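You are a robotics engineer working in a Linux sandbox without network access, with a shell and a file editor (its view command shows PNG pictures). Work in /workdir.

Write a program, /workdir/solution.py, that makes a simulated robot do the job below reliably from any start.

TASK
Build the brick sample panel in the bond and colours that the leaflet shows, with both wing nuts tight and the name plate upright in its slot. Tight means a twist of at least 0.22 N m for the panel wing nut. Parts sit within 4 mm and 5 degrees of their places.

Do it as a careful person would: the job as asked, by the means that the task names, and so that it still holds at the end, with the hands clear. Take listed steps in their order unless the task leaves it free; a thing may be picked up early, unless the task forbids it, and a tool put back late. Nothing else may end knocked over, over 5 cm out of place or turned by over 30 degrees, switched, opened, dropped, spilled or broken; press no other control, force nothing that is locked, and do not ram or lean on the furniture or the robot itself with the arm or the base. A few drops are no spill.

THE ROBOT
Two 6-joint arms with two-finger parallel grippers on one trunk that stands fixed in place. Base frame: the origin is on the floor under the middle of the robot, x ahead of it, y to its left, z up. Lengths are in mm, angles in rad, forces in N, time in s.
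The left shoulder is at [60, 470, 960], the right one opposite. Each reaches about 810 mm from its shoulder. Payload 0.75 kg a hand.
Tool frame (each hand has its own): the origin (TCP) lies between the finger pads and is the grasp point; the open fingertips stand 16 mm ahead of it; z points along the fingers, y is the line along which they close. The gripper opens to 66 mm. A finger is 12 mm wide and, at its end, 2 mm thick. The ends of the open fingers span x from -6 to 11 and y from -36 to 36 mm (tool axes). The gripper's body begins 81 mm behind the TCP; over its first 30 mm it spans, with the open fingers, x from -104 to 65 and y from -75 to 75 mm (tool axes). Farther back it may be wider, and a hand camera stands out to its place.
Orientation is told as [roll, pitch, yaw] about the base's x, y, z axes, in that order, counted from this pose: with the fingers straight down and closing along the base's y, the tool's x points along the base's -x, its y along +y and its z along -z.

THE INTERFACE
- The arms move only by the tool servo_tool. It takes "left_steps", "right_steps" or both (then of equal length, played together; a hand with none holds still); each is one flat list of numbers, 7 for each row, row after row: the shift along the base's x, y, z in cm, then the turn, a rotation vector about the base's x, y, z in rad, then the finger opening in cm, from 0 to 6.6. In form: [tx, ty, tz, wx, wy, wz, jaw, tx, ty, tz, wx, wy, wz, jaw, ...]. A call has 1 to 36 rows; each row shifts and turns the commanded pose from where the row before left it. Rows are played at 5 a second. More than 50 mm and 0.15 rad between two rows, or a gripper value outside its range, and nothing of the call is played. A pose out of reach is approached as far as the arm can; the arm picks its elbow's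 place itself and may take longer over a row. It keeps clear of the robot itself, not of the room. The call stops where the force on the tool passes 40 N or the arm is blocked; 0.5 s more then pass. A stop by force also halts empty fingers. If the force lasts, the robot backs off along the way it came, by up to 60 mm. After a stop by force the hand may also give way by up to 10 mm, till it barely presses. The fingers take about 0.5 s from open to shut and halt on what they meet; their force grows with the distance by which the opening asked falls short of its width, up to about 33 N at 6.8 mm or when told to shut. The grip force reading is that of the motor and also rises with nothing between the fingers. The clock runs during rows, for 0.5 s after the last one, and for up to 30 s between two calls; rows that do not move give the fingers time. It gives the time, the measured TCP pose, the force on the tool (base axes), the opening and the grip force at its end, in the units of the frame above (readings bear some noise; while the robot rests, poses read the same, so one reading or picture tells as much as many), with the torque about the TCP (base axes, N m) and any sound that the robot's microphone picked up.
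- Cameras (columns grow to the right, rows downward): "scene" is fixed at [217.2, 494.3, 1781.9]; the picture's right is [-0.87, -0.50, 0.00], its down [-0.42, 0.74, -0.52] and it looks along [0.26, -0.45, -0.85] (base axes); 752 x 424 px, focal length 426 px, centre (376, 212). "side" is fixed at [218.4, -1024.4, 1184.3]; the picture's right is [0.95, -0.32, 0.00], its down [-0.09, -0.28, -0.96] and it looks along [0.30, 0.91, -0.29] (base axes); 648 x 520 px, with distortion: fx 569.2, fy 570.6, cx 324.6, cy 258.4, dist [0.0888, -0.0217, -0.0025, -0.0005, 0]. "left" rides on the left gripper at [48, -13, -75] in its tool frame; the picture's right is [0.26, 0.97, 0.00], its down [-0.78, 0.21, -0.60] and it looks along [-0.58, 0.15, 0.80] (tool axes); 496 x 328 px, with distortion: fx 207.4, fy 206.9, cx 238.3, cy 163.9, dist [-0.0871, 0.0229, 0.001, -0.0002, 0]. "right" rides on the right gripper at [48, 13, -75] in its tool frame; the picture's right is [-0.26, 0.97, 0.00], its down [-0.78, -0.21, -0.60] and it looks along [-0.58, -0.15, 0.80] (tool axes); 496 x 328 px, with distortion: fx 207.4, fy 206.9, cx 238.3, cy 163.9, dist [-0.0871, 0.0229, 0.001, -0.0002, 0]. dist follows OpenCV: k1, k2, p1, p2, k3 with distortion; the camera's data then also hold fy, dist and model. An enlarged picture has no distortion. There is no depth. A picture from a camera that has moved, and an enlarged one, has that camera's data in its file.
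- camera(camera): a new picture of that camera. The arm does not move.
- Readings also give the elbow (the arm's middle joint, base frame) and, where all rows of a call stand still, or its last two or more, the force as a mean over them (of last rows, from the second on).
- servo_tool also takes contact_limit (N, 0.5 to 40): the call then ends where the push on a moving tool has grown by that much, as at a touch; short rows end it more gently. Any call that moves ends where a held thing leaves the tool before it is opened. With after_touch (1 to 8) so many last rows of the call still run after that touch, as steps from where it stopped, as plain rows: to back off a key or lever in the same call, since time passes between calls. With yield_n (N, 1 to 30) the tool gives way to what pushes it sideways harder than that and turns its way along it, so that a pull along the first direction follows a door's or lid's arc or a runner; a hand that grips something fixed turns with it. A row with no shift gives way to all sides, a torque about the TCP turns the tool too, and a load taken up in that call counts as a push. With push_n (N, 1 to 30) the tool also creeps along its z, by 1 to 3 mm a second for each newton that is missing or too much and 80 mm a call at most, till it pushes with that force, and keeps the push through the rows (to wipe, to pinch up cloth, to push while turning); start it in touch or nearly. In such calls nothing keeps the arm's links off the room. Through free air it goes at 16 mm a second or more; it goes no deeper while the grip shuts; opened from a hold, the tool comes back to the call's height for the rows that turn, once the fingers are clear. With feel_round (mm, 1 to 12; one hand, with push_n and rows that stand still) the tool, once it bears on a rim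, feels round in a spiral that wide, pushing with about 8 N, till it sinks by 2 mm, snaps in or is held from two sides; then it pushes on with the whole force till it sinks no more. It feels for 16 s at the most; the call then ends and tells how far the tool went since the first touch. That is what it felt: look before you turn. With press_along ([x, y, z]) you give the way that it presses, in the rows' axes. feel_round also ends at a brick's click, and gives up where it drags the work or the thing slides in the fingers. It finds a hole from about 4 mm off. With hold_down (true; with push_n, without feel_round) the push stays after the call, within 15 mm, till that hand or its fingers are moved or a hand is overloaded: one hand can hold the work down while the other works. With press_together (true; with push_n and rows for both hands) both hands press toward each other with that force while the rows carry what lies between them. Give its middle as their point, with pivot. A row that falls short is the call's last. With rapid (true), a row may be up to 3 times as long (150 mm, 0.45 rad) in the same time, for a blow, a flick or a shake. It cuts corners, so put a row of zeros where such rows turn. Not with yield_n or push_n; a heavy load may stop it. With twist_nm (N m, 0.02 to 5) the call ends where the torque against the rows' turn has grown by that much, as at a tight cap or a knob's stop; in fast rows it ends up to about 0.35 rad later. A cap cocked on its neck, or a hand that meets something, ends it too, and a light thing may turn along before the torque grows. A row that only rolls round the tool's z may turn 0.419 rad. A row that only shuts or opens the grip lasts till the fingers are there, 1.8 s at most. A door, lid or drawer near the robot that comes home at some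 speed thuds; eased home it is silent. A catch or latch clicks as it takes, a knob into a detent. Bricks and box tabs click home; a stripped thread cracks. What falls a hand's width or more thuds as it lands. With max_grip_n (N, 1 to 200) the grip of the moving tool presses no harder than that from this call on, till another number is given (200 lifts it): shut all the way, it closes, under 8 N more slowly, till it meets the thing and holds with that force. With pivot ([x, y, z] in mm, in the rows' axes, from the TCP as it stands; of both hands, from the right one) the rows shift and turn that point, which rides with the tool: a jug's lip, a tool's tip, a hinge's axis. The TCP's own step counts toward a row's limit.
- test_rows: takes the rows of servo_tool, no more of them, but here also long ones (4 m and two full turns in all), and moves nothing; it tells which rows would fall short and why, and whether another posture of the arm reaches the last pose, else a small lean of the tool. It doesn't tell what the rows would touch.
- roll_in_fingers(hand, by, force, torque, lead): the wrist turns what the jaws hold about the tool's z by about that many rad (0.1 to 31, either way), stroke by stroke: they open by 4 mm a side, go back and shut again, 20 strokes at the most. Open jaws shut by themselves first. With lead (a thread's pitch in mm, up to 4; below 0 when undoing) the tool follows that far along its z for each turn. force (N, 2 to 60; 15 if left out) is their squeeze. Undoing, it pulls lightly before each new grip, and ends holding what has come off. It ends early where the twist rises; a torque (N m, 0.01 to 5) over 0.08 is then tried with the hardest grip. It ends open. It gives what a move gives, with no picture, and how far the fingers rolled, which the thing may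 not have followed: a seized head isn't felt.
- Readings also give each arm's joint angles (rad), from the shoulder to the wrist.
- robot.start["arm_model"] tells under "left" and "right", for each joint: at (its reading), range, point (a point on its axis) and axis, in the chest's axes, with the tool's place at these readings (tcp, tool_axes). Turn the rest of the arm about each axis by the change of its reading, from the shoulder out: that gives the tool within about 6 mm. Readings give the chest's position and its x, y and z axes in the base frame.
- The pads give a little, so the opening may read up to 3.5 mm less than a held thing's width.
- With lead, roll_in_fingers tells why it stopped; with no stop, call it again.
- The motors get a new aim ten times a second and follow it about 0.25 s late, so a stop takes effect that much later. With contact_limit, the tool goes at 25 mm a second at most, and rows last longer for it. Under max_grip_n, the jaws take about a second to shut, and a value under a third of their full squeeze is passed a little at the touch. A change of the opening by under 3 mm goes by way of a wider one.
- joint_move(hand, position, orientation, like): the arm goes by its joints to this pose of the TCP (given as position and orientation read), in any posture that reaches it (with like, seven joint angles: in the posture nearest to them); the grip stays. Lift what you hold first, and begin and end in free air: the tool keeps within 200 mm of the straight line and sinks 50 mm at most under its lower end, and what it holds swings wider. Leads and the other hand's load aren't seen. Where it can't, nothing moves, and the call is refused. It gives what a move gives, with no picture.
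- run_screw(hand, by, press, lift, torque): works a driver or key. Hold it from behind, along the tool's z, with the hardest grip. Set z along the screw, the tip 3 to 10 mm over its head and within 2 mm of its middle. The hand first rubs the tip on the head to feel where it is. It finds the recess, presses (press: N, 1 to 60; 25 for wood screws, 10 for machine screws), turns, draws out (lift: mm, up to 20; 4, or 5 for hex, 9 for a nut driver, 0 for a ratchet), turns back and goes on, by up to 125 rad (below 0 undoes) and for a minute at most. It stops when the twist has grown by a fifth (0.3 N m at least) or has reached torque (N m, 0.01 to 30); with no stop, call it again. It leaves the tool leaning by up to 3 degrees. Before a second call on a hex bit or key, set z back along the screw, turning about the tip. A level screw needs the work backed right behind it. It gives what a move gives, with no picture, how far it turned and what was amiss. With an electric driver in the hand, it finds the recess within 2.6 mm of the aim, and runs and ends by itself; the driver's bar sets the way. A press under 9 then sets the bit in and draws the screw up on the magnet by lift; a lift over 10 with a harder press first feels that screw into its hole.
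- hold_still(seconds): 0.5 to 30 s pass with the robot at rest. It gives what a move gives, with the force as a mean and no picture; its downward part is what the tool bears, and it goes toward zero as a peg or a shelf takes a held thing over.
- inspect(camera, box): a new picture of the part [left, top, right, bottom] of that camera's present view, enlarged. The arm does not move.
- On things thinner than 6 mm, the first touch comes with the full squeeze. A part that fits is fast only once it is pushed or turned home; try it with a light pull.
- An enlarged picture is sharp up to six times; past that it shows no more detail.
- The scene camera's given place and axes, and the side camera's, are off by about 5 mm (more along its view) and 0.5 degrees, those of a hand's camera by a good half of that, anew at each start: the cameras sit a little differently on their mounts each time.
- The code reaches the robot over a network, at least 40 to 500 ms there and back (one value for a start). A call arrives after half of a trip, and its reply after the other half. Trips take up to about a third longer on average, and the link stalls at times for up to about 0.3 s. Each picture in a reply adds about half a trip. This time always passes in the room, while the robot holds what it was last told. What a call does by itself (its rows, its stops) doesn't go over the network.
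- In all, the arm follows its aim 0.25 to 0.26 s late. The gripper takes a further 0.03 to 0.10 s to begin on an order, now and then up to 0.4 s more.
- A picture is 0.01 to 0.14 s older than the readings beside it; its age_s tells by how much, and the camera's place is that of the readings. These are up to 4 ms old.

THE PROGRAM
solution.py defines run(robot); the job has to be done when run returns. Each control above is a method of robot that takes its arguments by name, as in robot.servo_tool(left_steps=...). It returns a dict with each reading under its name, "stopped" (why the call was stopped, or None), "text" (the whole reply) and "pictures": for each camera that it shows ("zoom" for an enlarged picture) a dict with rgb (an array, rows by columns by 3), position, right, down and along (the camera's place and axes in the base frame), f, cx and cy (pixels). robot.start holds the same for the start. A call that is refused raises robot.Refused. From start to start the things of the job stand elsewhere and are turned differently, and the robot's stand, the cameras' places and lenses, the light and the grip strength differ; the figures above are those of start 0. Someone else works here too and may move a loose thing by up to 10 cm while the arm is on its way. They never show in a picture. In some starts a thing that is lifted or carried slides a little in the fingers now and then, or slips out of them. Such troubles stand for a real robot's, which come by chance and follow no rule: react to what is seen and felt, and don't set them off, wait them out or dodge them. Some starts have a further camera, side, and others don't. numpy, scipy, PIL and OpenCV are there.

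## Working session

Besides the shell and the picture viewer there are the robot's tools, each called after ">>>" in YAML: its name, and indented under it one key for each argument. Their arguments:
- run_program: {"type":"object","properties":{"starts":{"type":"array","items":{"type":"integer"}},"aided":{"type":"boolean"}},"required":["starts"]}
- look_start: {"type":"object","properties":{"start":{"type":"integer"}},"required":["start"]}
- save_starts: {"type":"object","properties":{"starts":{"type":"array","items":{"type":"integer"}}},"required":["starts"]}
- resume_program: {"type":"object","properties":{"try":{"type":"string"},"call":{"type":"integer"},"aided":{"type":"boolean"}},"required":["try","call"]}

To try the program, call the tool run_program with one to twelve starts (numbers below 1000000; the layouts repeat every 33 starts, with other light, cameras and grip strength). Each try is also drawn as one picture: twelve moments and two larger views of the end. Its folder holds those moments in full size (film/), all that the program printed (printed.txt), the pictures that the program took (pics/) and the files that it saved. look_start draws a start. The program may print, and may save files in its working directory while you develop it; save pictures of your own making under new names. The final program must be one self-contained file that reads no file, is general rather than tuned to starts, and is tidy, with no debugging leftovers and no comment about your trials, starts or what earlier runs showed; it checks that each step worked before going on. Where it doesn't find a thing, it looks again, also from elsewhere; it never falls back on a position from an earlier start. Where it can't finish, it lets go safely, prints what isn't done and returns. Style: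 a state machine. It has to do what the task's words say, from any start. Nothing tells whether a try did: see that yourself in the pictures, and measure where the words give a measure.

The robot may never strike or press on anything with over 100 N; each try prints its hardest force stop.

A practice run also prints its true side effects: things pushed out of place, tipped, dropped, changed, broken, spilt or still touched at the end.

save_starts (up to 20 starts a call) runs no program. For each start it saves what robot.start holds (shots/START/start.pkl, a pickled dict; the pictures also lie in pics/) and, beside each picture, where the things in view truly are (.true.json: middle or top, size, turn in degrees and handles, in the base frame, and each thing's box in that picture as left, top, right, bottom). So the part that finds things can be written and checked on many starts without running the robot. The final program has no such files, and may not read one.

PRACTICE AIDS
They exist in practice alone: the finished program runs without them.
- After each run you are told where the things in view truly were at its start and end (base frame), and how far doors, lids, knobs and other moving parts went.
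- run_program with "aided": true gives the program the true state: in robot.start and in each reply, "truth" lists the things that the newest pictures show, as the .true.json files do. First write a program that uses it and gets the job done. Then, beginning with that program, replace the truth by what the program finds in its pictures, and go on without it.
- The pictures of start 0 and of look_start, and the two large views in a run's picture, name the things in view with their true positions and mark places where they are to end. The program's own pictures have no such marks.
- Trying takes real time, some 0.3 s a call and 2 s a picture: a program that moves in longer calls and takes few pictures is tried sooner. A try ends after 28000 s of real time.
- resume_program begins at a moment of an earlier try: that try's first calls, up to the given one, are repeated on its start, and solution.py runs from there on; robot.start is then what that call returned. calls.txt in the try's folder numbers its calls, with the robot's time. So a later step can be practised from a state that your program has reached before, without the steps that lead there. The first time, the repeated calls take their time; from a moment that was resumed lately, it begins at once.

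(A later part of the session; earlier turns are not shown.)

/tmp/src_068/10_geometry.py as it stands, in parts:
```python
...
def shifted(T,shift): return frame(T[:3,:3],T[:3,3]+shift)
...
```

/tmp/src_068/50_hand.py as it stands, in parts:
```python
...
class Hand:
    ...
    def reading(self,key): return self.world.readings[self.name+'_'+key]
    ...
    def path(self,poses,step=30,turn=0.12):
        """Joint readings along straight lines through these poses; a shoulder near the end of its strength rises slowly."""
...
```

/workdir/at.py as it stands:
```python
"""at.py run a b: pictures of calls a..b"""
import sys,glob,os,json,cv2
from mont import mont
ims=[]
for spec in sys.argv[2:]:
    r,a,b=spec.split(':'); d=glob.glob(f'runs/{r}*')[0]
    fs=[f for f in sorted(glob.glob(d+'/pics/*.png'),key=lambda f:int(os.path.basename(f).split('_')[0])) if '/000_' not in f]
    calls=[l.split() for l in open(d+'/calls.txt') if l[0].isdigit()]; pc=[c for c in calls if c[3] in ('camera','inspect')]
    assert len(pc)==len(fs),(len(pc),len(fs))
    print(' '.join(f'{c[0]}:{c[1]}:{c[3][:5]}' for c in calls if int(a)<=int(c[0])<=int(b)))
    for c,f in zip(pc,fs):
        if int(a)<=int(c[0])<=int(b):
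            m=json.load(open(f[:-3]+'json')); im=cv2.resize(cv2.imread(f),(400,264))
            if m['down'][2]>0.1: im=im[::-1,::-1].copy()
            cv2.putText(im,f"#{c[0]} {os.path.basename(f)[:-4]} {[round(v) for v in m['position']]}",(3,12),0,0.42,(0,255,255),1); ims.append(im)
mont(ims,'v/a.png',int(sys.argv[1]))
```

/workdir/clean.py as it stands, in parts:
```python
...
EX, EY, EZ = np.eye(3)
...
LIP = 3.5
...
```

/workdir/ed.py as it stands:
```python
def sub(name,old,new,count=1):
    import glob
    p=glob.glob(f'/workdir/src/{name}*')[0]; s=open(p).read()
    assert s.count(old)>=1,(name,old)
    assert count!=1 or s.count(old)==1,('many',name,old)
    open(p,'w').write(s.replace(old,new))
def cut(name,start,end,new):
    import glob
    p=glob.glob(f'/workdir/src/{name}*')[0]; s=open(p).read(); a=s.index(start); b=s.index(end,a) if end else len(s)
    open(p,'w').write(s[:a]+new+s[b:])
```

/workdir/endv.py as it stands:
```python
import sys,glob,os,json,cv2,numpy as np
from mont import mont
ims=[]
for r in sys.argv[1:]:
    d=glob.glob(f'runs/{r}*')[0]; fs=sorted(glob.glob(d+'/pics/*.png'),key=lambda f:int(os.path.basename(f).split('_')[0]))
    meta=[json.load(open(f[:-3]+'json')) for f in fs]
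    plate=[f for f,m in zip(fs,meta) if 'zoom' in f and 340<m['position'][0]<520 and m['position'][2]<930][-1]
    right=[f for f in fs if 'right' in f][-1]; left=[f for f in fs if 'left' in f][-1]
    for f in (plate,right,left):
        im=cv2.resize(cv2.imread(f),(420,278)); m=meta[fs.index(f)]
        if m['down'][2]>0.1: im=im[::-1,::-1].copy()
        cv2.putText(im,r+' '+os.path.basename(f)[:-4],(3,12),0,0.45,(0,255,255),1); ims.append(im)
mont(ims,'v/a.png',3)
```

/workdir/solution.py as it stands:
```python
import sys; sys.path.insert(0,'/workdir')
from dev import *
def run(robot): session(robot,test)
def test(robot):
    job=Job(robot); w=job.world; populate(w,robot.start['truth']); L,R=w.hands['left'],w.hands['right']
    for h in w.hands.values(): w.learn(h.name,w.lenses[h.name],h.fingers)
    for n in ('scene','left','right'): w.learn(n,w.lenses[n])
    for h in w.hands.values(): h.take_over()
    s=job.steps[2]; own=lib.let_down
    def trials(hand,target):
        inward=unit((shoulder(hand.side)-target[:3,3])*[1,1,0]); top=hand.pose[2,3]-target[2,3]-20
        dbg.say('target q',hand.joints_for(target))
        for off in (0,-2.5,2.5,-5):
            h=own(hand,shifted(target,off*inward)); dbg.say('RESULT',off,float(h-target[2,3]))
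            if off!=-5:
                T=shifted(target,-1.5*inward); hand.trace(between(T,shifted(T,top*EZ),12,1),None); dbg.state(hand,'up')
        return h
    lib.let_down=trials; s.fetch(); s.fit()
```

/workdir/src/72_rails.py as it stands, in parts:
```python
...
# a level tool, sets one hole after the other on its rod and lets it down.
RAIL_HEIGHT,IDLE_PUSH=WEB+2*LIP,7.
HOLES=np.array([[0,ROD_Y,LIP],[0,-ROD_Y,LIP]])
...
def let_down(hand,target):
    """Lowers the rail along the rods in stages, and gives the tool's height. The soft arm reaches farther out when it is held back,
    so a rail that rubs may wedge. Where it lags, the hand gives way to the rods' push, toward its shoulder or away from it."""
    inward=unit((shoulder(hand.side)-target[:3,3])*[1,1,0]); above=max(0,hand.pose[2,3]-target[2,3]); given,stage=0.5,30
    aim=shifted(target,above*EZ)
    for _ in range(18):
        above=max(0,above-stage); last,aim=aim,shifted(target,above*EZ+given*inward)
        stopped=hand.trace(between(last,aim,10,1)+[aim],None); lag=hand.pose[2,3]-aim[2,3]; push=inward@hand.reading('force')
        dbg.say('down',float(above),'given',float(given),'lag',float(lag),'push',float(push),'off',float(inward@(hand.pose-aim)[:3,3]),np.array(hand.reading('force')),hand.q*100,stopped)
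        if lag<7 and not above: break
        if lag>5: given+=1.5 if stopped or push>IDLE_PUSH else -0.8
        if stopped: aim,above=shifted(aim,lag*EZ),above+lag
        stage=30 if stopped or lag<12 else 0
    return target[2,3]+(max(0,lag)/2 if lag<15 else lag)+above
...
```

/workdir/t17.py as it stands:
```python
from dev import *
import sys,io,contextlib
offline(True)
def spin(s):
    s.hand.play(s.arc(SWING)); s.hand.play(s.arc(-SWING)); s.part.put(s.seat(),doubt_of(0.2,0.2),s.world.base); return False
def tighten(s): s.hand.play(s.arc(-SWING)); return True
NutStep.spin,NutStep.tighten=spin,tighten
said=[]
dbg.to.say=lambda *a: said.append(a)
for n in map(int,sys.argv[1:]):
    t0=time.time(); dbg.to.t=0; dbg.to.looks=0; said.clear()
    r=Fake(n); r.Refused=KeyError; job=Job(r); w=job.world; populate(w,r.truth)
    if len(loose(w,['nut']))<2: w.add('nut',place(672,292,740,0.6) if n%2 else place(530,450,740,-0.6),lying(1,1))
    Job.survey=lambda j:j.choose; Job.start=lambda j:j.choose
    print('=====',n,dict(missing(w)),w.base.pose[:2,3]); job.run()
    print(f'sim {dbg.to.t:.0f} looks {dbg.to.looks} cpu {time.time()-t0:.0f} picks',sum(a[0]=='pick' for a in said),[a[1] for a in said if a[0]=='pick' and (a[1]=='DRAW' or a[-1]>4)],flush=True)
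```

>>> run_program:
  starts: [331,337,149]
  aided: true

```text
start 331: the program ran to its end; ended at 103 s after 68 calls; force stops 0; side effects: panel rail is still touched; picture: runs/071_start331/film.png
truly, at the start (base frame, mm): brick slip middle [394.0, 313.0, 768.0], turned -88.0 degrees; brick slip middle [469.0, -415.0, 768.0], turned -84.0 degrees; joint rail middle [386.0, -41.0, 746.0], turned -88.0 degrees; half brick slip middle [584.0, 260.0, 768.0], turned -79.0 degrees; brick slip middle [399.0, -427.0, 768.0], turned -78.0 degrees; half brick slip middle [657.0, 253.0, 768.0], turned -97.0 degrees; joint rail middle [448.0, -20.0, 746.0], turned -88.0 degrees; brick slip middle [524.0, 291.0, 768.0], turned -90.0 degrees; brick slip middle [527.0, -464.0, 768.0], turned -88.0 degrees; joint rail middle [513.0, -68.0, 746.0], turned -93.0 degrees; half brick slip middle [580.0, -348.0, 768.0], turned -96.0 degrees; brick slip middle [480.0, 347.0, 768.0], turned -89.0 degrees; half brick slip middle [645.0, -385.0, 768.0], turned -97.0 degrees; joint rail middle [583.0, -47.0, 746.0], turned -90.0 degrees; name plate middle [690.0, 275.0, 768.0], turned -90.0 degrees; panel wing nut middle [644.0, -506.0, 751.0], turned -119.0 degrees
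truly, at the end (base frame, mm): brick slip middle [394.0, 313.0, 768.0], turned -88.0 degrees; brick slip middle [469.0, -415.0, 768.0], turned -84.0 degrees; joint rail middle [667.0, -66.0, 1019.0], turned -86.0 degrees; half brick slip middle [584.0, 260.0, 768.0], turned -79.0 degrees; brick slip middle [399.0, -427.0, 768.0], turned -78.0 degrees; half brick slip middle [657.0, 253.0, 768.0], turned -97.0 degrees; joint rail middle [448.0, -20.0, 746.0], turned -88.0 degrees; brick slip middle [524.0, 291.0, 768.0], turned -90.0 degrees; brick slip middle [527.0, -464.0, 768.0], turned -88.0 degrees; joint rail middle [513.0, -68.0, 746.0], turned -93.0 degrees; half brick slip middle [580.0, -348.0, 768.0], turned -96.0 degrees; brick slip middle [480.0, 347.0, 768.0], turned -89.0 degrees; half brick slip middle [645.0, -385.0, 768.0], turned -97.0 degrees; joint rail middle [583.0, -47.0, 746.0], turned -90.0 degrees; name plate middle [690.0, 275.0, 768.0], turned -90.0 degrees; panel wing nut middle [644.0, -506.0, 751.0], turned -119.0 degrees

start 337: the program ran to its end; ended at 103 s after 72 calls; force stops 2, the hardest at 40 N; side effects: none; picture: runs/071_start337/film.png
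truly, at the start (base frame, mm): brick slip middle [345.0, 360.0, 768.0], turned -83.0 degrees; brick slip middle [418.0, -414.0, 768.0], turned -98.0 degrees; joint rail middle [360.0, 6.0, 746.0], turned -90.0 degrees; half brick slip middle [541.0, 304.0, 768.0], turned -88.0 degrees; brick slip middle [338.0, -405.0, 768.0], turned -90.0 degrees; half brick slip middle [597.0, 301.0, 768.0], turned -97.0 degrees; joint rail middle [408.0, -3.0, 746.0], turned -90.0 degrees; brick slip middle [486.0, 353.0, 768.0], turned -92.0 degrees; brick slip middle [479.0, -387.0, 768.0], turned -95.0 degrees; joint rail middle [459.0, -22.0, 746.0], turned -90.0 degrees; half brick slip middle [538.0, -315.0, 768.0], turned -89.0 degrees; brick slip middle [437.0, 338.0, 768.0], turned -94.0 degrees; half brick slip middle [582.0, -337.0, 768.0], turned -91.0 degrees; joint rail middle [518.0, 1.0, 746.0], turned -90.0 degrees; name plate middle [640.0, 325.0, 768.0], turned -90.0 degrees; panel wing nut middle [529.0, -422.0, 751.0], turned -97.0 degrees
truly, at the end (base frame, mm): brick slip middle [345.0, 360.0, 768.0], turned -83.0 degrees; brick slip middle [418.0, -414.0, 768.0], turned -98.0 degrees; joint rail middle [621.0, -10.0, 838.0], turned -90.0 degrees; half brick slip middle [541.0, 304.0, 768.0], turned -88.0 degrees; brick slip middle [338.0, -405.0, 768.0], turned -90.0 degrees; half brick slip middle [597.0, 301.0, 768.0], turned -97.0 degrees; joint rail middle [408.0, -3.0, 746.0], turned -90.0 degrees; brick slip middle [486.0, 353.0, 768.0], turned -92.0 degrees; brick slip middle [479.0, -387.0, 768.0], turned -95.0 degrees; joint rail middle [459.0, -22.0, 746.0], turned -90.0 degrees; half brick slip middle [538.0, -315.0, 768.0], turned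 -89.0 degrees; brick slip middle [437.0, 338.0, 768.0], turned -94.0 degrees; half brick slip middle [582.0, -337.0, 768.0], turned -91.0 degrees; joint rail middle [518.0, 1.0, 746.0], turned -90.0 degrees; name plate middle [640.0, 325.0, 768.0], turned -90.0 degrees; panel wing nut middle [529.0, -422.0, 751.0], turned -97.0 degrees

start 149: the program ran to its end; ended at 91 s after 69 calls; force stops 3, the hardest at 40 N; side effects: none; picture: runs/071_start149/film.png
truly, at the start (base frame, mm): brick slip middle [400.0, 305.0, 768.0], turned -81.0 degrees; brick slip middle [460.0, -411.0, 768.0], turned -93.0 degrees; joint rail middle [398.0, -75.0, 746.0], turned -93.0 degrees; half brick slip middle [586.0, 243.0, 768.0], turned -90.0 degrees; brick slip middle [414.0, -418.0, 768.0], turned -90.0 degrees; half brick slip middle [759.0, 215.0, 768.0], turned -125.0 degrees; joint rail middle [460.0, -60.0, 746.0], turned -90.0 degrees; brick slip middle [525.0, 335.0, 768.0], turned -86.0 degrees; brick slip middle [518.0, -404.0, 768.0], turned -84.0 degrees; joint rail middle [513.0, -62.0, 746.0], turned -90.0 degrees; half brick slip middle [581.0, -358.0, 768.0], turned -97.0 degrees; brick slip middle [453.0, 324.0, 768.0], turned -90.0 degrees; half brick slip middle [647.0, -394.0, 768.0], turned -76.0 degrees; joint rail middle [585.0, -51.0, 746.0], turned -91.0 degrees; name plate middle [690.0, 275.0, 768.0], turned -90.0 degrees; panel wing nut middle [628.0, -522.0, 751.0], turned -67.0 degrees
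truly, at the end (base frame, mm): brick slip middle [400.0, 305.0, 768.0], turned -81.0 degrees; brick slip middle [460.0, -411.0, 768.0], turned -93.0 degrees; joint rail middle [670.0, -60.0, 764.0], turned -90.0 degrees; half brick slip middle [586.0, 243.0, 768.0], turned -90.0 degrees; brick slip middle [414.0, -418.0, 768.0], turned -90.0 degrees; half brick slip middle [759.0, 215.0, 768.0], turned -125.0 degrees; joint rail middle [460.0, -60.0, 746.0], turned -90.0 degrees; brick slip middle [525.0, 335.0, 768.0], turned -86.0 degrees; brick slip middle [518.0, -404.0, 768.0], turned -84.0 degrees; joint rail middle [513.0, -62.0, 746.0], turned -90.0 degrees; half brick slip middle [581.0, -358.0, 768.0], turned -97.0 degrees; brick slip middle [453.0, 324.0, 768.0], turned -90.0 degrees; half brick slip middle [647.0, -394.0, 768.0], turned -76.0 degrees; joint rail middle [585.0, -51.0, 746.0], turned -91.0 degrees; name plate middle [690.0, 275.0, 768.0], turned -90.0 degrees; panel wing nut middle [628.0, -522.0, 751.0], turned -67.0 degrees
```

```bash
cd /workdir; for r in runs/071*; do echo $r; grep -h " down \|RESULT\| up \|target q\|Error\|Trouble" $r/log.txt | cut -d' ' -f3- | cut -c1-150; done
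```

```text
runs/071_start149
target q [0.7 1.1 1.0 -2.6 0.7 1.2]
down 127.9 given 0.5 lag -0.12 push -2.51 off 0.82 [1.2 2.7 0.4] [68.6 86.9 113.3 -247.0 51.0 103.5] None
down 97.9 given 0.5 lag 1.68 push 7.16 off -0.99 [-5.4 -4.8 0.8] [68.8 92.9 112.1 -251.7 55.5 108.6] None
down 67.9 given 0.5 lag 3.68 push 7.02 off -1.07 [-5.7 -4.1 0.7] [68.6 98.4 111.4 -256.6 59.2 114.0] None
down 37.9 given 0.5 lag 0.14 push 7.99 off -0.94 [-6.2 -5.1 0.8] [68.6 105.6 109.1 -260.1 63.2 118.5] None
down 7.9 given 0.5 lag 0.35 push 8.19 off -1.48 [-6.1 -5.6 1.9] [68.6 112.9 105.2 -262.7 66.1 121.5] None
down 0.0 given 0.5 lag -2.69 push 6.25 off -0.0 [-4.3 -4.8 1.2] [68.8 114.8 104.7 -261.8 66.8 121.6] None
RESULT 0 0.0
up right [668.2 -59.9 850.3] q [0.69 1.12 1.07 -2.58 0.62 1.20] F [-0.6 -0.7 -2.4] M [-0.01 0.12 -0.01] gap 12.6 33.3
down 0.0 given 0.5 lag -0.62 push 21.57 off 0.82 [-18.4 -11.3 4.2] [68.8 115.0 103.7 -262.0 66.3 122.0] None
RESULT -2.5 0.0
up right [668.3 -60.0 853.1] q [0.68 1.11 1.07 -2.59 0.61 1.20] F [-1.3 -1.6 -3.3] M [0.06 -0.09 -0.03] gap 12.6 32.9
down 0.0 given 0.5 lag 1.59 push -9.98 off -1.41 [8.4 5.4 -1.4] [68.4 113.4 106.6 -264.8 67.2 123.7] None
RESULT 2.5 0.8
up right [666.7 -60.3 845.9] q [0.69 1.13 1.07 -2.60 0.62 1.21] F [-3.9 -2.4 -0.5] M [0.04 -0.01 -0.05] gap 12.6 33.1
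down 0.0 given 0.5 lag -5.73 push 22.57 off 1.27 [-19.0 -12.2 1.8] [68.8 116.8 101.2 -260.2 65.3 119.7] None
RESULT -5 0.0
runs/071_start331
  else: raise Trouble('the second hole of the rail does not go on its rod')
second hole of the rail does not go on its rod
runs/071_start337
target q [0.8 1.2 1.0 -2.5 0.8 1.0]
down 129.28 given 0.5 lag -1.84 push -1.02 off 0.17 [0.5 1.0 -0.4] [83.1 89.2 110.7 -237.2 64.6 79.9] None
down 99.28 given 0.5 lag -2.3 push 2.28 off 0.17 [-1.3 -2.0 -0.4] [83.1 94.6 110.7 -241.4 68.1 85.2] None
down 69.28 given 0.5 lag -0.03 push 4.71 off -0.29 [-3.3 -3.4 0.4] [82.9 100.7 109.6 -247.7 72.3 92.9] None
down 39.28 given 0.5 lag 0.27 push 6.36 off 0.07 [-4.2 -4.9 -0.3] [83.1 107.0 107.7 -251.0 75.4 97.2] None
down 9.28 given 0.5 lag 3.01 push 4.33 off -0.09 [-2.4 -3.9 1.7] [82.9 113.6 104.4 -253.6 78.0 100.9] None
down 0.0 given 0.5 lag 2.83 push 3.42 off -0.19 [-2.7 -2.1 0.3] [82.9 116.2 102.8 -254.5 79.1 101.8] None
RESULT 0 1.41
up right [621.1 -7.2 990.3] q [0.83 0.88 1.09 -2.35 0.62 0.77] F [0.6 0.0 -6.9] M [0.05 -0.15 -0.05] gap 12.7 21.4
down 106.47 given 0.5 lag -1.05 push -0.13 off 0.46 [0.0 0.2 -0.6] [83.1 94.1 109.1 -240.2 67.2 83.8] None
down 76.47 given 0.5 lag 1.99 push 6.45 off -0.13 [-4.4 -4.8 -0.6] [83.1 99.7 108.2 -245.6 70.7 89.7] None
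down 46.47 given 0.5 lag 1.0 push 9.03 off -0.33 [-6.1 -6.8 0.9] [82.9 106.3 106.1 -249.1 73.8 94.2] None
down 16.47 given 0.5 lag 0.89 push 6.29 off -0.09 [-4.2 -4.8 0.8] [83.1 113.1 103.1 -251.7 76.4 98.8] None
down 0.0 given 0.5 lag 0.29 push 6.73 off -0.01 [-4.6 -5.0 0.3] [82.9 117.3 100.9 -253.9 77.8 100.7] None
RESULT -2.5 0.14
up right [621.6 -7.6 994.2] q [0.83 0.88 1.09 -2.34 0.62 0.76] F [1.2 1.5 -5.7] M [0.04 -0.12 -0.06] gap 12.8 20.1
down 110.35 given 0.5 lag 7.16 push -9.01 off -0.65 [6.9 5.8 3.1] [83.1 90.9 112.1 -241.9 67.9 86.4] None
down 80.35 given -0.3 lag 0.53 push 6.78 off 0.03 [-4.5 -5.2 -1.2] [83.1 97.4 111.5 -245.4 71.0 90.1] None
down 50.35 given -0.3 lag 2.25 push 6.73 off -0.73 [-4.6 -5.0 -0.2] [83.1 103.8 109.4 -249.6 74.4 95.6] None
down 20.35 given -0.3 lag 2.61 push 6.05 off 0.02 [-4.3 -4.3 0.9] [82.9 110.3 107.2 -253.1 77.5 100.0] None
down 0.0 given -0.3 lag 1.64 push 3.56 off -0.03 [-2.3 -2.8 0.6] [82.9 115.5 104.4 -255.0 79.2 102.5] None
RESULT 2.5 0.82
up right [615.0 -11.9 839.1] q [0.83 1.14 1.07 -2.50 0.73 0.96] F [-0.3 0.8 -4.6] M [-0.02 -0.02 0.04] gap 9.3 21.2
down 0.0 given 0.5 lag -14.18 push 8.12 off 7.45 [-6.4 -5.0 -2.4] [83.8 118.0 102.6 -250.8 77.8 96.9] stopped in row 3 (right hand): the force on the 
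RESULT -5 0.0
```

```bash
cd /workdir && cat > /tmp/e5.py <<'EOF'
import sys; sys.path.insert(0,'/workdir')
from ed import *
sub('72',"push=inward@hand.reading('force')","push=inward@hand.reading('force')-IDLE_PUSH")
sub('72','if lag<7 and not above: break','if lag<7 and push<9 and not above and not stopped: break')
sub('72','if lag>5: given+=1.5 if stopped or push>IDLE_PUSH else -0.8','if stopped or lag>5 or push>6: given=np.clip(given+(2 if stopped else np.clip(push/9,-1,2.5)),-6,9)')
sub('72','if stopped: aim,above=shifted(aim,lag*EZ),above+lag','if stopped: aim,above,lag=shifted(aim,lag*EZ),above+lag,0')
sub('72','WEB+2*LIP,7.','WEB+2*LIP,5.')
EOF
python3 /tmp/e5.py && python3 build.py solution.py && grep -n "^def let_down" -A28 solution.py && (OMP_NUM_THREADS=1 python3 t17.py 4 & OMP_NUM_THREADS=1 python3 t17.py 8; wait); cp -r src /tmp/src_072
```

```text
3654 lines; too long: []
2921:def let_down(hand, target):
2922-    """Lowers the rail along the rods in stages, and gives the tool's height. The soft arm reaches farther out when it
2923-    is held back, so a rail that rubs may wedge. Where it lags, the hand gives way to the rods' push, toward its
2924-    shoulder or away from it."""
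2925-    inward = unit((shoulder(hand.side) - target[:3, 3]) * [1, 1, 0])
2926-    above = max(0, hand.pose[2, 3] - target[2, 3])
2927-    given, stage = 0.5, 30
2928-    aim = shifted(target, above * EZ)
2929-    for _ in range(18):
2930-        above = max(0, above - stage)
2931-        last, aim = aim, shifted(target, above * EZ + given * inward)
2932-        stopped = hand.trace(between(last, aim, 10, 1) + [aim], None)
2933-        lag = hand.pose[2, 3] - aim[2, 3]
2934-        push = inward @ hand.reading('force') - IDLE_PUSH
2935-        if lag < 7 and push < 9 and not above and not stopped:
2936-            break
2937-        if stopped or lag > 5 or push > 6:
2938-            given = np.clip(given + (2 if stopped else np.clip(push / 9, -1, 2.5)), -6, 9)
2939-        if stopped:
2940-            aim, above, lag = shifted(aim, lag * EZ), above + lag, 0
2941-        stage = 30 if stopped or lag < 12 else 0
2942-    return target[2, 3] + (max(0, lag) / 2 if lag < 15 else lag) + above
2943-
2944-
2945-def draw_from_under(hand, jaw, height):
2946-    """Opens the fingers and draws the lower one, which bears the rail till the end, out at a height where it cannot
2947-    drag a slip along."""
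2948-    hand.send([hand.aim] * 4, np.linspace(18, jaw, 4))
2949-    here = shifted(hand.pose, (height - hand.pose[2, 3]) * EZ)
===== 4 {} [670. -60.]
sim 656 looks 192 cpu 10 picks 21 ['half red', 'DRAW', 'plate']
===== 8 {} [620. -10.]
sim 637 looks 192 cpu 10 picks 20 ['half red']
```

>>> run_program:
  starts: [364,370,376,377]

```text
start 364: the program ran to its end; ended at 1586 s after 893 calls; force stops 0; side effects: none; picture: runs/072_start364/film.png
truly, at the start (base frame, mm): brick slip middle [394.0, 313.0, 768.0], turned -88.0 degrees; brick slip middle [469.0, -415.0, 768.0], turned -84.0 degrees; joint rail middle [386.0, -41.0, 746.0], turned -88.0 degrees; half brick slip middle [584.0, 260.0, 768.0], turned -79.0 degrees; brick slip middle [399.0, -427.0, 768.0], turned -78.0 degrees; half brick slip middle [657.0, 253.0, 768.0], turned -97.0 degrees; joint rail middle [448.0, -20.0, 746.0], turned -88.0 degrees; brick slip middle [524.0, 291.0, 768.0], turned -90.0 degrees; brick slip middle [527.0, -464.0, 768.0], turned -88.0 degrees; joint rail middle [513.0, -68.0, 746.0], turned -93.0 degrees; half brick slip middle [580.0, -348.0, 768.0], turned -96.0 degrees; brick slip middle [480.0, 347.0, 768.0], turned -89.0 degrees; half brick slip middle [645.0, -385.0, 768.0], turned -97.0 degrees; joint rail middle [583.0, -47.0, 746.0], turned -90.0 degrees; name plate middle [690.0, 275.0, 768.0], turned -90.0 degrees; panel wing nut middle [644.0, -506.0, 751.0], turned -119.0 degrees
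truly, at the end (base frame, mm): brick slip middle [670.0, 43.0, 782.0], turned -90.0 degrees; brick slip middle [670.0, -163.0, 908.0], turned -90.0 degrees; joint rail middle [670.0, -60.0, 814.0], turned -90.0 degrees; half brick slip middle [671.0, 94.0, 845.0], turned -90.0 degrees; brick slip middle [670.0, -59.0, 845.0], turned -90.0 degrees; half brick slip middle [670.0, -214.0, 845.0], turned -90.0 degrees; joint rail middle [670.0, -60.0, 877.0], turned -90.0 degrees; brick slip middle [671.0, 43.0, 908.0], turned -90.0 degrees; brick slip middle [670.0, -163.0, 782.0], turned -90.0 degrees; joint rail middle [670.0, -60.0, 940.0], turned -90.0 degrees; half brick slip middle [671.0, 94.0, 971.0], turned -90.0 degrees; brick slip middle [671.0, -59.0, 971.0], turned -90.0 degrees; half brick slip middle [670.0, -214.0, 971.0], turned -90.0 degrees; joint rail middle [671.0, -59.0, 1003.0], turned -90.0 degrees; name plate middle [622.0, -61.0, 768.0], turned -90.0 degrees; panel wing nut middle [670.0, -269.0, 1017.0], turned -170.0 degrees

start 370: the program ran to its end; ended at 1671 s after 876 calls; force stops 0; side effects: none; picture: runs/072_start370/film.png
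truly, at the start (base frame, mm): brick slip middle [345.0, 360.0, 768.0], turned -83.0 degrees; brick slip middle [418.0, -414.0, 768.0], turned -98.0 degrees; joint rail middle [360.0, 6.0, 746.0], turned -90.0 degrees; half brick slip middle [541.0, 304.0, 768.0], turned -88.0 degrees; brick slip middle [338.0, -405.0, 768.0], turned -90.0 degrees; half brick slip middle [597.0, 301.0, 768.0], turned -97.0 degrees; joint rail middle [408.0, -3.0, 746.0], turned -90.0 degrees; brick slip middle [486.0, 353.0, 768.0], turned -92.0 degrees; brick slip middle [479.0, -387.0, 768.0], turned -95.0 degrees; joint rail middle [459.0, -22.0, 746.0], turned -90.0 degrees; half brick slip middle [538.0, -315.0, 768.0], turned -89.0 degrees; brick slip middle [437.0, 338.0, 768.0], turned -94.0 degrees; half brick slip middle [582.0, -337.0, 768.0], turned -91.0 degrees; joint rail middle [518.0, 1.0, 746.0], turned -90.0 degrees; name plate middle [640.0, 325.0, 768.0], turned -90.0 degrees; panel wing nut middle [529.0, -422.0, 751.0], turned -97.0 degrees
truly, at the end (base frame, mm): brick slip middle [620.0, 93.0, 908.0], turned -90.0 degrees; brick slip middle [620.0, -113.0, 908.0], turned -90.0 degrees; joint rail middle [620.0, -10.0, 814.0], turned -90.0 degrees; half brick slip middle [620.0, 144.0, 845.0], turned -90.0 degrees; brick slip middle [620.0, -10.0, 845.0], turned -90.0 degrees; half brick slip middle [620.0, -164.0, 845.0], turned -90.0 degrees; joint rail middle [620.0, -10.0, 877.0], turned -90.0 degrees; brick slip middle [620.0, 92.0, 782.0], turned -90.0 degrees; brick slip middle [620.0, -113.0, 782.0], turned -90.0 degrees; joint rail middle [620.0, -10.0, 940.0], turned -90.0 degrees; half brick slip middle [620.0, 144.0, 971.0], turned -90.0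 degrees; brick slip middle [621.0, -9.0, 971.0], turned -90.0 degrees; half brick slip middle [620.0, -164.0, 971.0], turned -90.0 degrees; joint rail middle [621.0, -11.0, 1003.0], turned -90.0 degrees; name plate middle [572.0, -11.0, 768.0], turned -90.0 degrees; panel wing nut middle [620.0, -219.0, 1017.0], turned -172.0 degrees

start 376: the program ran to its end; ended at 1671 s after 885 calls; force stops 0; side effects: none; picture: runs/072_start376/film.png
truly, at the start (base frame, mm): brick slip middle [356.0, 350.0, 768.0], turned -89.0 degrees; brick slip middle [407.0, -382.0, 768.0], turned -91.0 degrees; joint rail middle [339.0, -48.0, 746.0], turned -90.0 degrees; half brick slip middle [527.0, 323.0, 768.0], turned -86.0 degrees; brick slip middle [348.0, -393.0, 768.0], turned -82.0 degrees; half brick slip middle [578.0, 320.0, 768.0], turned -104.0 degrees; joint rail middle [401.0, 1.0, 746.0], turned -87.0 degrees; brick slip middle [475.0, 384.0, 768.0], turned -84.0 degrees; brick slip middle [460.0, -394.0, 768.0], turned -85.0 degrees; joint rail middle [468.0, -23.0, 746.0], turned -88.0 degrees; half brick slip middle [505.0, -322.0, 768.0], turned -89.0 degrees; brick slip middle [410.0, 369.0, 768.0], turned -85.0 degrees; half brick slip middle [555.0, -333.0, 768.0], turned -98.0 degrees; joint rail middle [534.0, -10.0, 746.0], turned -88.0 degrees; name plate middle [640.0, 325.0, 768.0], turned -90.0 degrees; panel wing nut middle [516.0, -442.0, 751.0], turned -100.0 degrees
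truly, at the end (base frame, mm): brick slip middle [621.0, 93.0, 908.0], turned -90.0 degrees; brick slip middle [621.0, -113.0, 908.0], turned -90.0 degrees; joint rail middle [620.0, -11.0, 814.0], turned -90.0 degrees; half brick slip middle [620.0, -164.0, 845.0], turned -90.0 degrees; brick slip middle [620.0, -11.0, 845.0], turned -90.0 degrees; half brick slip middle [621.0, 144.0, 845.0], turned -90.0 degrees; joint rail middle [621.0, -10.0, 877.0], turned -90.0 degrees; brick slip middle [620.0, 93.0, 782.0], turned -90.0 degrees; brick slip middle [620.0, -113.0, 782.0], turned -90.0 degrees; joint rail middle [620.0, -9.0, 940.0], turned -90.0 degrees; half brick slip middle [621.0, 144.0, 971.0], turned -90.0 degrees; brick slip middle [621.0, -9.0, 971.0], turned -90.0 degrees; half brick slip middle [620.0, -164.0, 971.0], turned -90.0 degrees; joint rail middle [621.0, -10.0, 1003.0], turned -90.0 degrees; name plate middle [573.0, -11.0, 768.0], turned -90.0 degrees; panel wing nut middle [620.0, -219.0, 1017.0], turned -179.0 degrees
Trouble: the half buff has left the fingers

start 377: the program ran to its end; ended at 1912 s after 877 calls; force stops 1, the hardest at 67 N; side effects: none; picture: runs/072_start377/film.png
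truly, at the start (base frame, mm): brick slip middle [335.0, 387.0, 768.0], turned -94.0 degrees; brick slip middle [420.0, -372.0, 768.0], turned -91.0 degrees; joint rail middle [354.0, -23.0, 746.0], turned -91.0 degrees; half brick slip middle [520.0, 302.0, 768.0], turned -94.0 degrees; brick slip middle [357.0, -379.0, 768.0], turned -97.0 degrees; half brick slip middle [575.0, 321.0, 768.0], turned -72.0 degrees; joint rail middle [407.0, -13.0, 746.0], turned -91.0 degrees; brick slip middle [472.0, 341.0, 768.0], turned -92.0 degrees; brick slip middle [470.0, -365.0, 768.0], turned -90.0 degrees; joint rail middle [465.0, -14.0, 746.0], turned -91.0 degrees; half brick slip middle [518.0, -339.0, 768.0], turned -101.0 degrees; brick slip middle [415.0, 394.0, 768.0], turned -100.0 degrees; half brick slip middle [578.0, -324.0, 768.0], turned -71.0 degrees; joint rail middle [537.0, 5.0, 746.0], turned -91.0 degrees; name plate middle [640.0, 325.0, 768.0], turned -90.0 degrees; panel wing nut middle [525.0, -432.0, 751.0], turned -66.0 degrees
truly, at the end (base frame, mm): brick slip middle [620.0, 93.0, 908.0], turned -90.0 degrees; brick slip middle [620.0, -113.0, 782.0], turned -90.0 degrees; joint rail middle [620.0, -11.0, 814.0], turned -90.0 degrees; half brick slip middle [620.0, 144.0, 845.0], turned -90.0 degrees; brick slip middle [620.0, -9.0, 845.0], turned -90.0 degrees; half brick slip middle [620.0, -164.0, 845.0], turned -90.0 degrees; joint rail middle [620.0, -11.0, 877.0], turned -90.0 degrees; brick slip middle [620.0, 92.0, 782.0], turned -90.0 degrees; brick slip middle [620.0, -113.0, 908.0], turned -90.0 degrees; joint rail middle [620.0, -11.0, 940.0], turned -90.0 degrees; half brick slip middle [621.0, 144.0, 971.0], turned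 -90.0 degrees; brick slip middle [621.0, -9.0, 971.0], turned -90.0 degrees; half brick slip middle [620.0, -164.0, 971.0], turned -90.0 degrees; joint rail middle [621.0, -11.0, 1003.0], turned -90.0 degrees; name plate middle [572.0, -9.0, 768.0], turned -90.0 degrees; panel wing nut middle [620.0, -219.0, 1017.0], turned -172.0 degrees
Trouble: the right wrist does not bend over
```

```bash
cd /workdir; cp solution.py /tmp/solution_072.py; for r in 072_start377 070_start335 070_start336; do echo $r; grep -B7 -A6 "joint_move" runs/$r/calls.txt | tail -n +10 | sed 's/ s servo_tool//' | tr '\n' '|'; echo; done; grep -n "hold_still" runs/070_start336/calls.txt | cut -d: -f2 | cut -d' ' -f1 | tr '\n' ' '; python3 at.py 4 070_start336:1:330 | tr ' ' '\n' | sed 's/:servo//' | tr '\n' ' ' | cut -c1-1900; python3 endv.py 072_start364 072_start370 072_start376 072_start377; cat src/70_slips.py
```

```text
072_start377
656 1229.4|657 1231.4|658 1232.0 s inspect|659 1232.9 s camera|660 1237.9|661 1240.8|662 1243.0|663 1244.3 s joint_move|664 1245.5 s joint_move|665 1247.3|666 1249.4|667 1252.2|668 1254.6|669 1255.1 s camera|670 1257.5|671 1259.5|672 1260.9 s joint_move|673 1262.2 s joint_move|674 1265.6|675 1266.0 s camera|676 1268.5|677 1272.0|678 1273.8|679 1275.5|--|731 1490.0|732 1495.8|733 1499.8|734 1505.8|735 1509.8|736 1510.3 s camera|737 1516.2|738 1517.6 s joint_move|739 1518.7 s joint_move|740 1523.0|741 1523.5 s camera|742 1525.7|743 1529.0|744 1531.0|745 1532.8|--|855 1853.4|856 1857.4|857 1863.6|858 1867.6|859 1874.8|860 1878.8|861 1882.2|862 1883.5 s joint_move|863 1884.7 s joint_move|864 1887.2|865 1887.7 s camera|866 1889.7|867 1892.2|868 1894.0|869 1895.8|
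070_start335
54 193.4|55 196.8|56 200.5|57 201.8 s hold_still|58 202.0 s inspect|59 202.5 s camera|60 205.0|61 206.0 s joint_move|62 207.0 s joint_move|63 211.7|64 217.3|65 218.3 s joint_move|66 219.3 s joint_move|67 222.6|68 225.2|69 226.5 s hold_still|70 227.7 s hold_still|71 228.0 s inspect|72 228.5 s camera|--|715 1337.4|716 1343.3|717 1347.1|718 1353.5|719 1357.3|720 1357.5 s camera|721 1362.6|722 1363.6 s joint_move|723 1364.6 s joint_move|724 1368.5|725 1368.8 s camera|726 1370.5|727 1373.6|728 1375.2|729 1377.1|--|813 1637.6|814 1641.4|815 1648.2|816 1652.0|817 1660.0|818 1663.8|819 1666.4|820 1667.4 s joint_move|821 1668.4 s joint_move|822 1670.3|823 1670.6 s camera|824 1672.2|825 1673.9|826 1675.7|827 1678.1|
070_start336
675 1280.6|676 1283.2|677 1285.9|678 1288.2|679 1288.6 s camera|680 1290.8|681 1292.1|682 1293.4 s joint_move|683 1294.5 s joint_move|684 1297.4|685 1297.8 s camera|686 1300.5|687 1304.4|688 1306.1|689 1307.8|--|740 1520.2|741 1526.3|742 1530.2|743 1536.5|744 1540.5|745 1541.0 s camera|746 1547.7|747 1548.9 s joint_move|748 1550.0 s joint_move|749 1554.3|750 1554.8 s camera|751 1556.4|752 1560.1|753 1561.8|754 1563.6|--|868 1894.6|869 1900.7|870 1904.6|871 1912.8|872 1916.7|873 1917.2 s camera|874 1920.3|875 1921.4 s joint_move|876 1922.5 s joint_move|877 1924.6|878 1925.1 s camera|879 1927.0|880 1928.7|881 1930.6|882 1932.1|
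32 56 83 99 100 132 157 212 230 257 258 274 275 305 306 307 349 350 377 378 397 398 427 428 449 472 494 520 550 553 573 574 1:1.0:joint 2:2.2:joint 3:6.6 4:10.9 5:11.3:inspe 6:11.9:inspe 7:12.5:inspe 8:13.0:inspe 9:13.7:inspe 10:14.3:inspe 11:39.6 12:40.0:camer 13:64.2 14:64.6:camer 15:88.4 16:88.8:camer 17:102.9 18:103.3:camer 19:115.9 20:116.3:camer 21:124.2 22:124.6:camer 23:158.9 24:159.3:camer 25:161.2 26:161.6:camer 27:163.3 28:164.6 29:166.5 30:170.8 31:174.5 32:175.9:hold_ 33:176.3:inspe 34:177.2:camer 35:178.8 36:180.7 37:181.1:inspe 38:181.8:camer 39:184.8 40:186.9 41:189.0 42:190.7 43:191.2:inspe 44:191.9:camer 45:196.7 46:197.2:camer 47:199.2 48:199.6:camer 49:201.2 50:202.5 51:204.1 52:205.4 53:207.3 54:211.0 55:214.7 56:216.1:hold_ 57:216.6:inspe 58:217.3:camer 59:219.2 60:220.7 61:223.1 62:223.5:camer 63:225.3 64:225.7:inspe 65:226.4:camer 66:229.2 67:231.2 68:233.4 69:235.1 70:235.5:inspe 71:236.2:camer 72:237.0:inspe 73:241.4 74:241.8:camer 75:243.7 76:244.1:camer 77:245.6 78:247.6 79:248.9 80:250.8 81:257.7 82:260.1 83:261.5:hold_ 84:263.0 85:263.4:camer 86:264.1:camer 87:264.9:inspe 88:266.7 89:267.1:camer 90:269.3 91:269.7:camer 92:271.3 93:273.4 94:275.3 95:275.7:camer 96:276.4:camer 97:282.0 98:284.6 99:286.0:hold_ 100:287.4:hold_ 101:287.8:inspe 102:288.4:inspe 103:290.1 104:291.6 105:292.9 106:293.4:inspe 107:294.1:inspe 108:295.8 109:297.1 110:298.4 111:300.5 112:300.9:inspe 113:302.9 114:303.3:inspe 115:304.0:inspe 116:308.3 117:311.2 118:314.2 119:314.6:inspe 120:315.3:camer 121:320.9 122:321.4:camer 123:323.5 124:323.9:camer 125:325.5 126:327.0 127:328.4 128:329.7 129:331.6 130:334.0 131:336.9 132:338.3:hold_ 133:338.7:inspe 134:339.6:camer 135:341.2 136:343.1 137:343.5:inspe 138:344.3:camer 139:347.3 140:349.2 141:351.4 142:353.1 143:353.5:inspe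 144:354.3:camer 145:362.4 146:362.8:camer 147:365.1 148:365.5:camer 149:367.3 150:368.6 151:370.1 152:371.4 153:372.7 154:374.6 155:378.9 156:383.8 157:385.2:hold_ 158:385.6:inspe 159:386.4:camer 160:388.1 161:389.5 162
# Laying a slip. The panel is too far away to set one down upright: it lands leaning, with its near lower edge
# against the near lip, and the near finger then stands it up.
SLIP_DEPTH,SLIP_JAW,RAISING_JAW,HOVER,ENTRY=15.,34.,28.,66.,-6.
def leaning(seat,lean,x,y=0.,z=0.):
    """A slip's pose when it leans toward the robot and has its near lower edge at x, y, z from its seat."""
    return seat@frame(ry(-lean),(x,y,z))@frame(p=SLIP_THICK/2*EX)
def raising(seat,grip,lean,more):
    """Tool poses and openings with which the near fingertip stands a leaning slip up, while the tool leans more."""
    corner=np.array([TIP_X0 if grip[2,0]>0 else TIP_X1,0,TIP_Z]); _,y,z=apply(grip,corner); poses=[]
    parts=np.array([0,0.1,0.25,0.45,0.65,0.85,1]); jaws=np.interp(parts,[0,0.45],[SLIP_THICK+1,RAISING_JAW])
    for part,jaw in zip(parts,jaws):
        R=(leaning(seat,lean+more*part,0)@grip)[:3,:3]; height=z+(SLIP_HEIGHT-12-z)*part
        point=apply(leaning(seat,lean*(1-part)+2*DEG*part,-10.5),[-SLIP_THICK/2,y,height])
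        poses.append(tool_with(R,corner-np.sign(grip[0,1])*jaw/2*EY,point))
    return poses,jaws
def way_to_lay(hand,seat,grip,least=0.):
    """The least lean at which a slip in this grip can be landed, the lean for coming in, and the tool's further lean."""
    def clear(lean,x,z): return hand.room_at([leaning(seat,lean,x,0,z)@grip],SLIP_THICK+4)>5
    def comes_in(lean,high):
        hovers=[leaning(seat,high,ENTRY,y,HOVER+4)@grip for y in (-6,3)]
        return all(clear(lean+(high-lean)*part,ENTRY-1,HOVER*part) for part in (1,0.65,0.3)) and hand.room_at(hovers,SLIP_THICK+4,margin=0.3)>0
    def rises(lean,more):
        steps,_=raising(seat,grip,lean,more)
        return hand.room_at([steps[3],steps[-1],back(steps[-1],35)],SLIP_JAW)>4
    for lean in np.arange(12,49,2)*DEG:
        if lean>=least and clear(lean-DEG,ENTRY-1,0) and clear(lean,ENTRY-1,0) and clear(lean,-12,-2):
            high=next((lean+extra for extra in np.arange(0,25,2)*DEG if comes_in(lean,lean+extra)),None)
            more=next((more for more in np.arange(0,17,4)*DEG if rises(lean,more)),None)
            if high is not None and more is not None: return lean,high,more
    return None
def slip_grips(hand,tilts=range(0,71,10),along=0):
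    return [top_grip(SLIP_HEIGHT,SLIP_DEPTH,-hand.side*tilt*DEG,-hand.side*camera_side,along*hand.side) for tilt in tilts for camera_side in (1,-1)]
def set_upright(world,slip):
    """One hand turns a fallen slip up, and the other takes it and stands it on the table."""
    giver=world.hands['left' if middle_of(slip)[1]>0 else 'right']; taker=giver.other; grips=slip_grips(taker,(30,20,40),16)
    pick_flat(giver,slip,grips); pass_on(giver,grips); put_down(taker); taker.travel(home(taker))
def grips_to_lay(hand,seat):
    """Grips in which a slip can be laid on its seat, the best first, and the least lean that they need."""
    rated=[]
    for number,grip in enumerate(slip_grips(hand,range(0,51,10))):
        way=way_to_lay(hand,seat,grip)
        if way: rated.append((np.dot(way,[1,0.2,0.2])+0.12*abs(grip[1,2])+4*DEG*(number%2),number,way[0],grip))
    return [grip for *_,grip in sorted(rated)],min([lean for _,_,lean,_ in rated],default=np.inf)
def course_floor(course): return CHANNEL_FLOOR+course*(SLIP_HEIGHT+WEB)

class SlipStep(Step):
    """A course is laid from the left; each slip is slid against the one before it, and the last comes down along its rod."""
    def __init__(self,world,course,number):
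        kinds=COURSES[course]; lengths=[2*shape_of(kind).high[1] for kind in kinds]
        super().__init__(world,kinds[number],f'the {kinds[number]} slip {number+1} of course {course+1}')
        self.z,self.last=course_floor(course),number==len(kinds)-1; self.grip=self.way=None; self.least_lean=0.
        self.y,self.toward,self.aside=ROD_Y-4-sum(lengths[:number])-lengths[number]/2,1,4+2*number
        if self.last: self.y,self.toward,self.aside=4-ROD_Y+lengths[number]/2,-1,-2
    def seat(self): return self.world.base.pose@place(0,self.y,self.z)
    def fetch(self):
        """Takes the hand that needs the least lean; it counts for a hand that the slip is on its side, and against it that it has failed."""
        things=self.stock(); options=[]
        for thing in things:
            if not stands(thing.pose): set_upright(self.world,thing)
        for hand in self.world.hands.values():
            grips,lean=grips_to_lay(hand,self.seat()); at_hand=any(thing.pose[1,3]*hand.side>0 for thing in things)
            failed=hand is self.hand and self.troubles>2
            options.append((lean+2*max(0,lean-26*DEG)-8*DEG*at_hand+10*DEG*failed,hand.side,hand,grips)); dbg.say(hand.name,'lean',lean/DEG)
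        *_,self.hand,grips=min(options)
        if not grips: raise Trouble(f'the place of {self.name} cannot be reached')
        self.part=fetch(self.hand,things,grips,slip_grips)
    def plan(self):
        self.grip=inverse(self.part.local); self.way=way_to_lay(self.hand,self.seat(),self.grip,self.least_lean)
        if self.way is None: raise Trouble(f'the {self.kind} slip cannot be laid in this grip')
        dbg.say('lean',np.array(self.way)/DEG)
    def at(self,x,y,z):
        """The tool's pose when the slip's near lower edge is at x, z from the seat and y beyond it."""
        return leaning(self.seat(),np.interp(z,[0,HOVER],self.way[:2]),x,self.toward*y,z)@inverse(self.part.local)
    def edge(self):
        """The x, y and z of both ends of the slip's near lower edge."""
        ends=[[-SLIP_THICK/2,y,0] for y in (self.part.shape.low[1],self.part.shape.high[1])]
        return apply(inverse(self.seat())@self.part.pose,ends).T
    def focus(self): return apply(self.seat(),[-15,0,40]),1.2*FULL
    def watch(self,poses):
        middle,end=self.focus()[0],self.part.shape.high[1]
        points=middle+[[0,y,z] for y in (-end,0,end) for z in (0,60)]
        watch(self.hand.other,points,middle+[-190,-170*self.hand.side,150],room_needed(self.hand,poses))
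    def fit(self):
        hand=self.hand; self.plan(); self.watch([self.at(ENTRY,0,z) for z in (0,72,140)])
        hand.travel(self.at(ENTRY,-max(self.aside,3),HOVER+4)); self.part.loosen(pad_doubt(inverse(self.part.local),(2,4,2),1.5)); self.look(); dbg.true(self.part,'hover')
        self.plan(); self.enter(); hand.move(self.at(ENTRY,-self.aside,9),step=15,touch=True)
        self.look(); dbg.true(self.part,'low'); dbg.say('edge',self.edge()); self.land(); self.stand_up()
    def enter(self):
        """Lowers the slip beside its neighbour; the last of a course has to find its gap."""
        hand=self.hand
        for attempt in range(4):
            hand.settle(self.at(ENTRY,-max(self.aside,1),HOVER),tolerance=1.2,tries=2)
            if not self.last: return
            hand.move(*(self.at(ENTRY,attempt-self.aside,z) for z in (HOVER-2,SLIP_HEIGHT-18)),step=9,touch=True)
            self.part.loosen(pad_doubt(inverse(self.part.local),1,1.5)); self.world.look(hand.other.name); dbg.say('gap',self.edge())
            if self.edge()[2].max()<SLIP_HEIGHT-7: return
        raise Trouble(f'the {self.kind} slip does not go into its gap')
    def land(self):
        """Sets the near lower edge down in the channel and draws it against the near lip; over the lip it is lifted again."""
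        hand=self.hand; ahead,pull,depth,way_in=0,11,4,[self.at(ENTRY,3,7),self.at(ENTRY-1,2,-3)]
        for _ in range(7):
            why=hand.move(*way_in,self.at(ahead-pull,2,-depth),step=4,touch=True,landing=True)
            x,_,z=self.edge(); way_in=[]; dbg.say('landed',self.edge(),ahead,depth,pull)
            if x.min()<-12.5 or x.min()<-11.5 and z.mean()>1.7:
                ahead,pull,depth=min(ahead-10.5-x.min(),5),11,4
                hand.move(self.at(x.mean(),-1,12),step=6,touch=True); hand.settle(self.at(ENTRY,-1,12),tolerance=1.5,tries=2)
                self.part.loosen(pad_doubt(inverse(self.part.local),1,1.5)); self.look(); way_in=[self.at(ENTRY+ahead/2,2,z) for z in (7,-3)]
            elif why or x.min()>-6.5 and hand.reading('force')[0]>20: break
            elif z.mean()>min(0.1+0.4*depth,3): depth,pull=depth+2,pull+0.8*(x.max()>-8)
            elif x.mean()>-9.2 or x.max()>-7.8: pull+=1.2
            else: return
        if x.min()<-12.5 or x.max()>-7 or z.mean()>3:
            self.least_lean=min(self.way[0]+7*DEG,30*DEG); hand.move(self.at(x.mean(),-1,20),step=8,touch=True)
            raise Trouble(f'the {self.kind} slip does not go into the channel')
    def stand_up(self):
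        hand=self.hand; self.thuds=self.world.thuds; lean,_,more=self.way; steps,_=raising(self.seat(),inverse(self.part.local),lean,more)
        let_go(hand,self.seat(),doubt_of((2,1.5,1),(0.3,6,0.4)),self.world.base)
        here=hand.pose; ahead=shifted(here,2*here[:3,1]*np.sign(here[0,1]))
        hand.trace([here,here,ahead,ahead],[0,24,24,24])
        hand.trace(steps[2:],[RAISING_JAW+1]*5)
        withdraw(hand,35,step=15,jaw=SLIP_JAW)
    def sits(self,shift,turn):
        """The last slip of a course is held by its gap; the others must leave room for it."""
        return abs(shift[0])<2.5 and -3.5<shift[2]<1.8 and norm(turn)<3.5*DEG and (self.last or -1.8<shift[1]<3.5)
    def mend(self):
        """The far finger tips the slip back between the fingers, and it is lifted a little and landed anew."""
        hand,slip,seat,grip=self.hand,self.part,self.seat(),self.grip; along=self.misfit()[0][1]; lean,_,more=self.way
        behind=tool_with((leaning(seat,lean+more,0)@grip)[:3,:3],FINGERTIP+np.sign(grip[0,1])*21*EY,apply(slip.pose,[17,0,50]))
        held=leaning(seat,lean+4*DEG,-9.5,along); deep=back(held@grip,-7); self.watch([behind,back(behind,60)])
        hand.travel(back(behind,25),42,ignore=[slip]); hand.settle(back(behind,25),tolerance=1.5,tries=2); hand.move(behind,step=10)
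        poses=between(behind,deep,4,1); hand.trace(poses,np.linspace(40,24,len(poses)))
        hand.move(held@grip,step=4,touch=True); hand.grip(0)
        if hand.gap<SLIP_THICK/2: self.forget()
        slip.put(hand.pose@inverse(grip),doubt_of(1,1)); shut_on(hand,slip,grip)
        slip.loosen(pad_doubt(grip,2,1.5)); hand.move(self.at(ENTRY,-2,12)); self.look(); dbg.true(slip,'again'); self.land(); self.stand_up()
```

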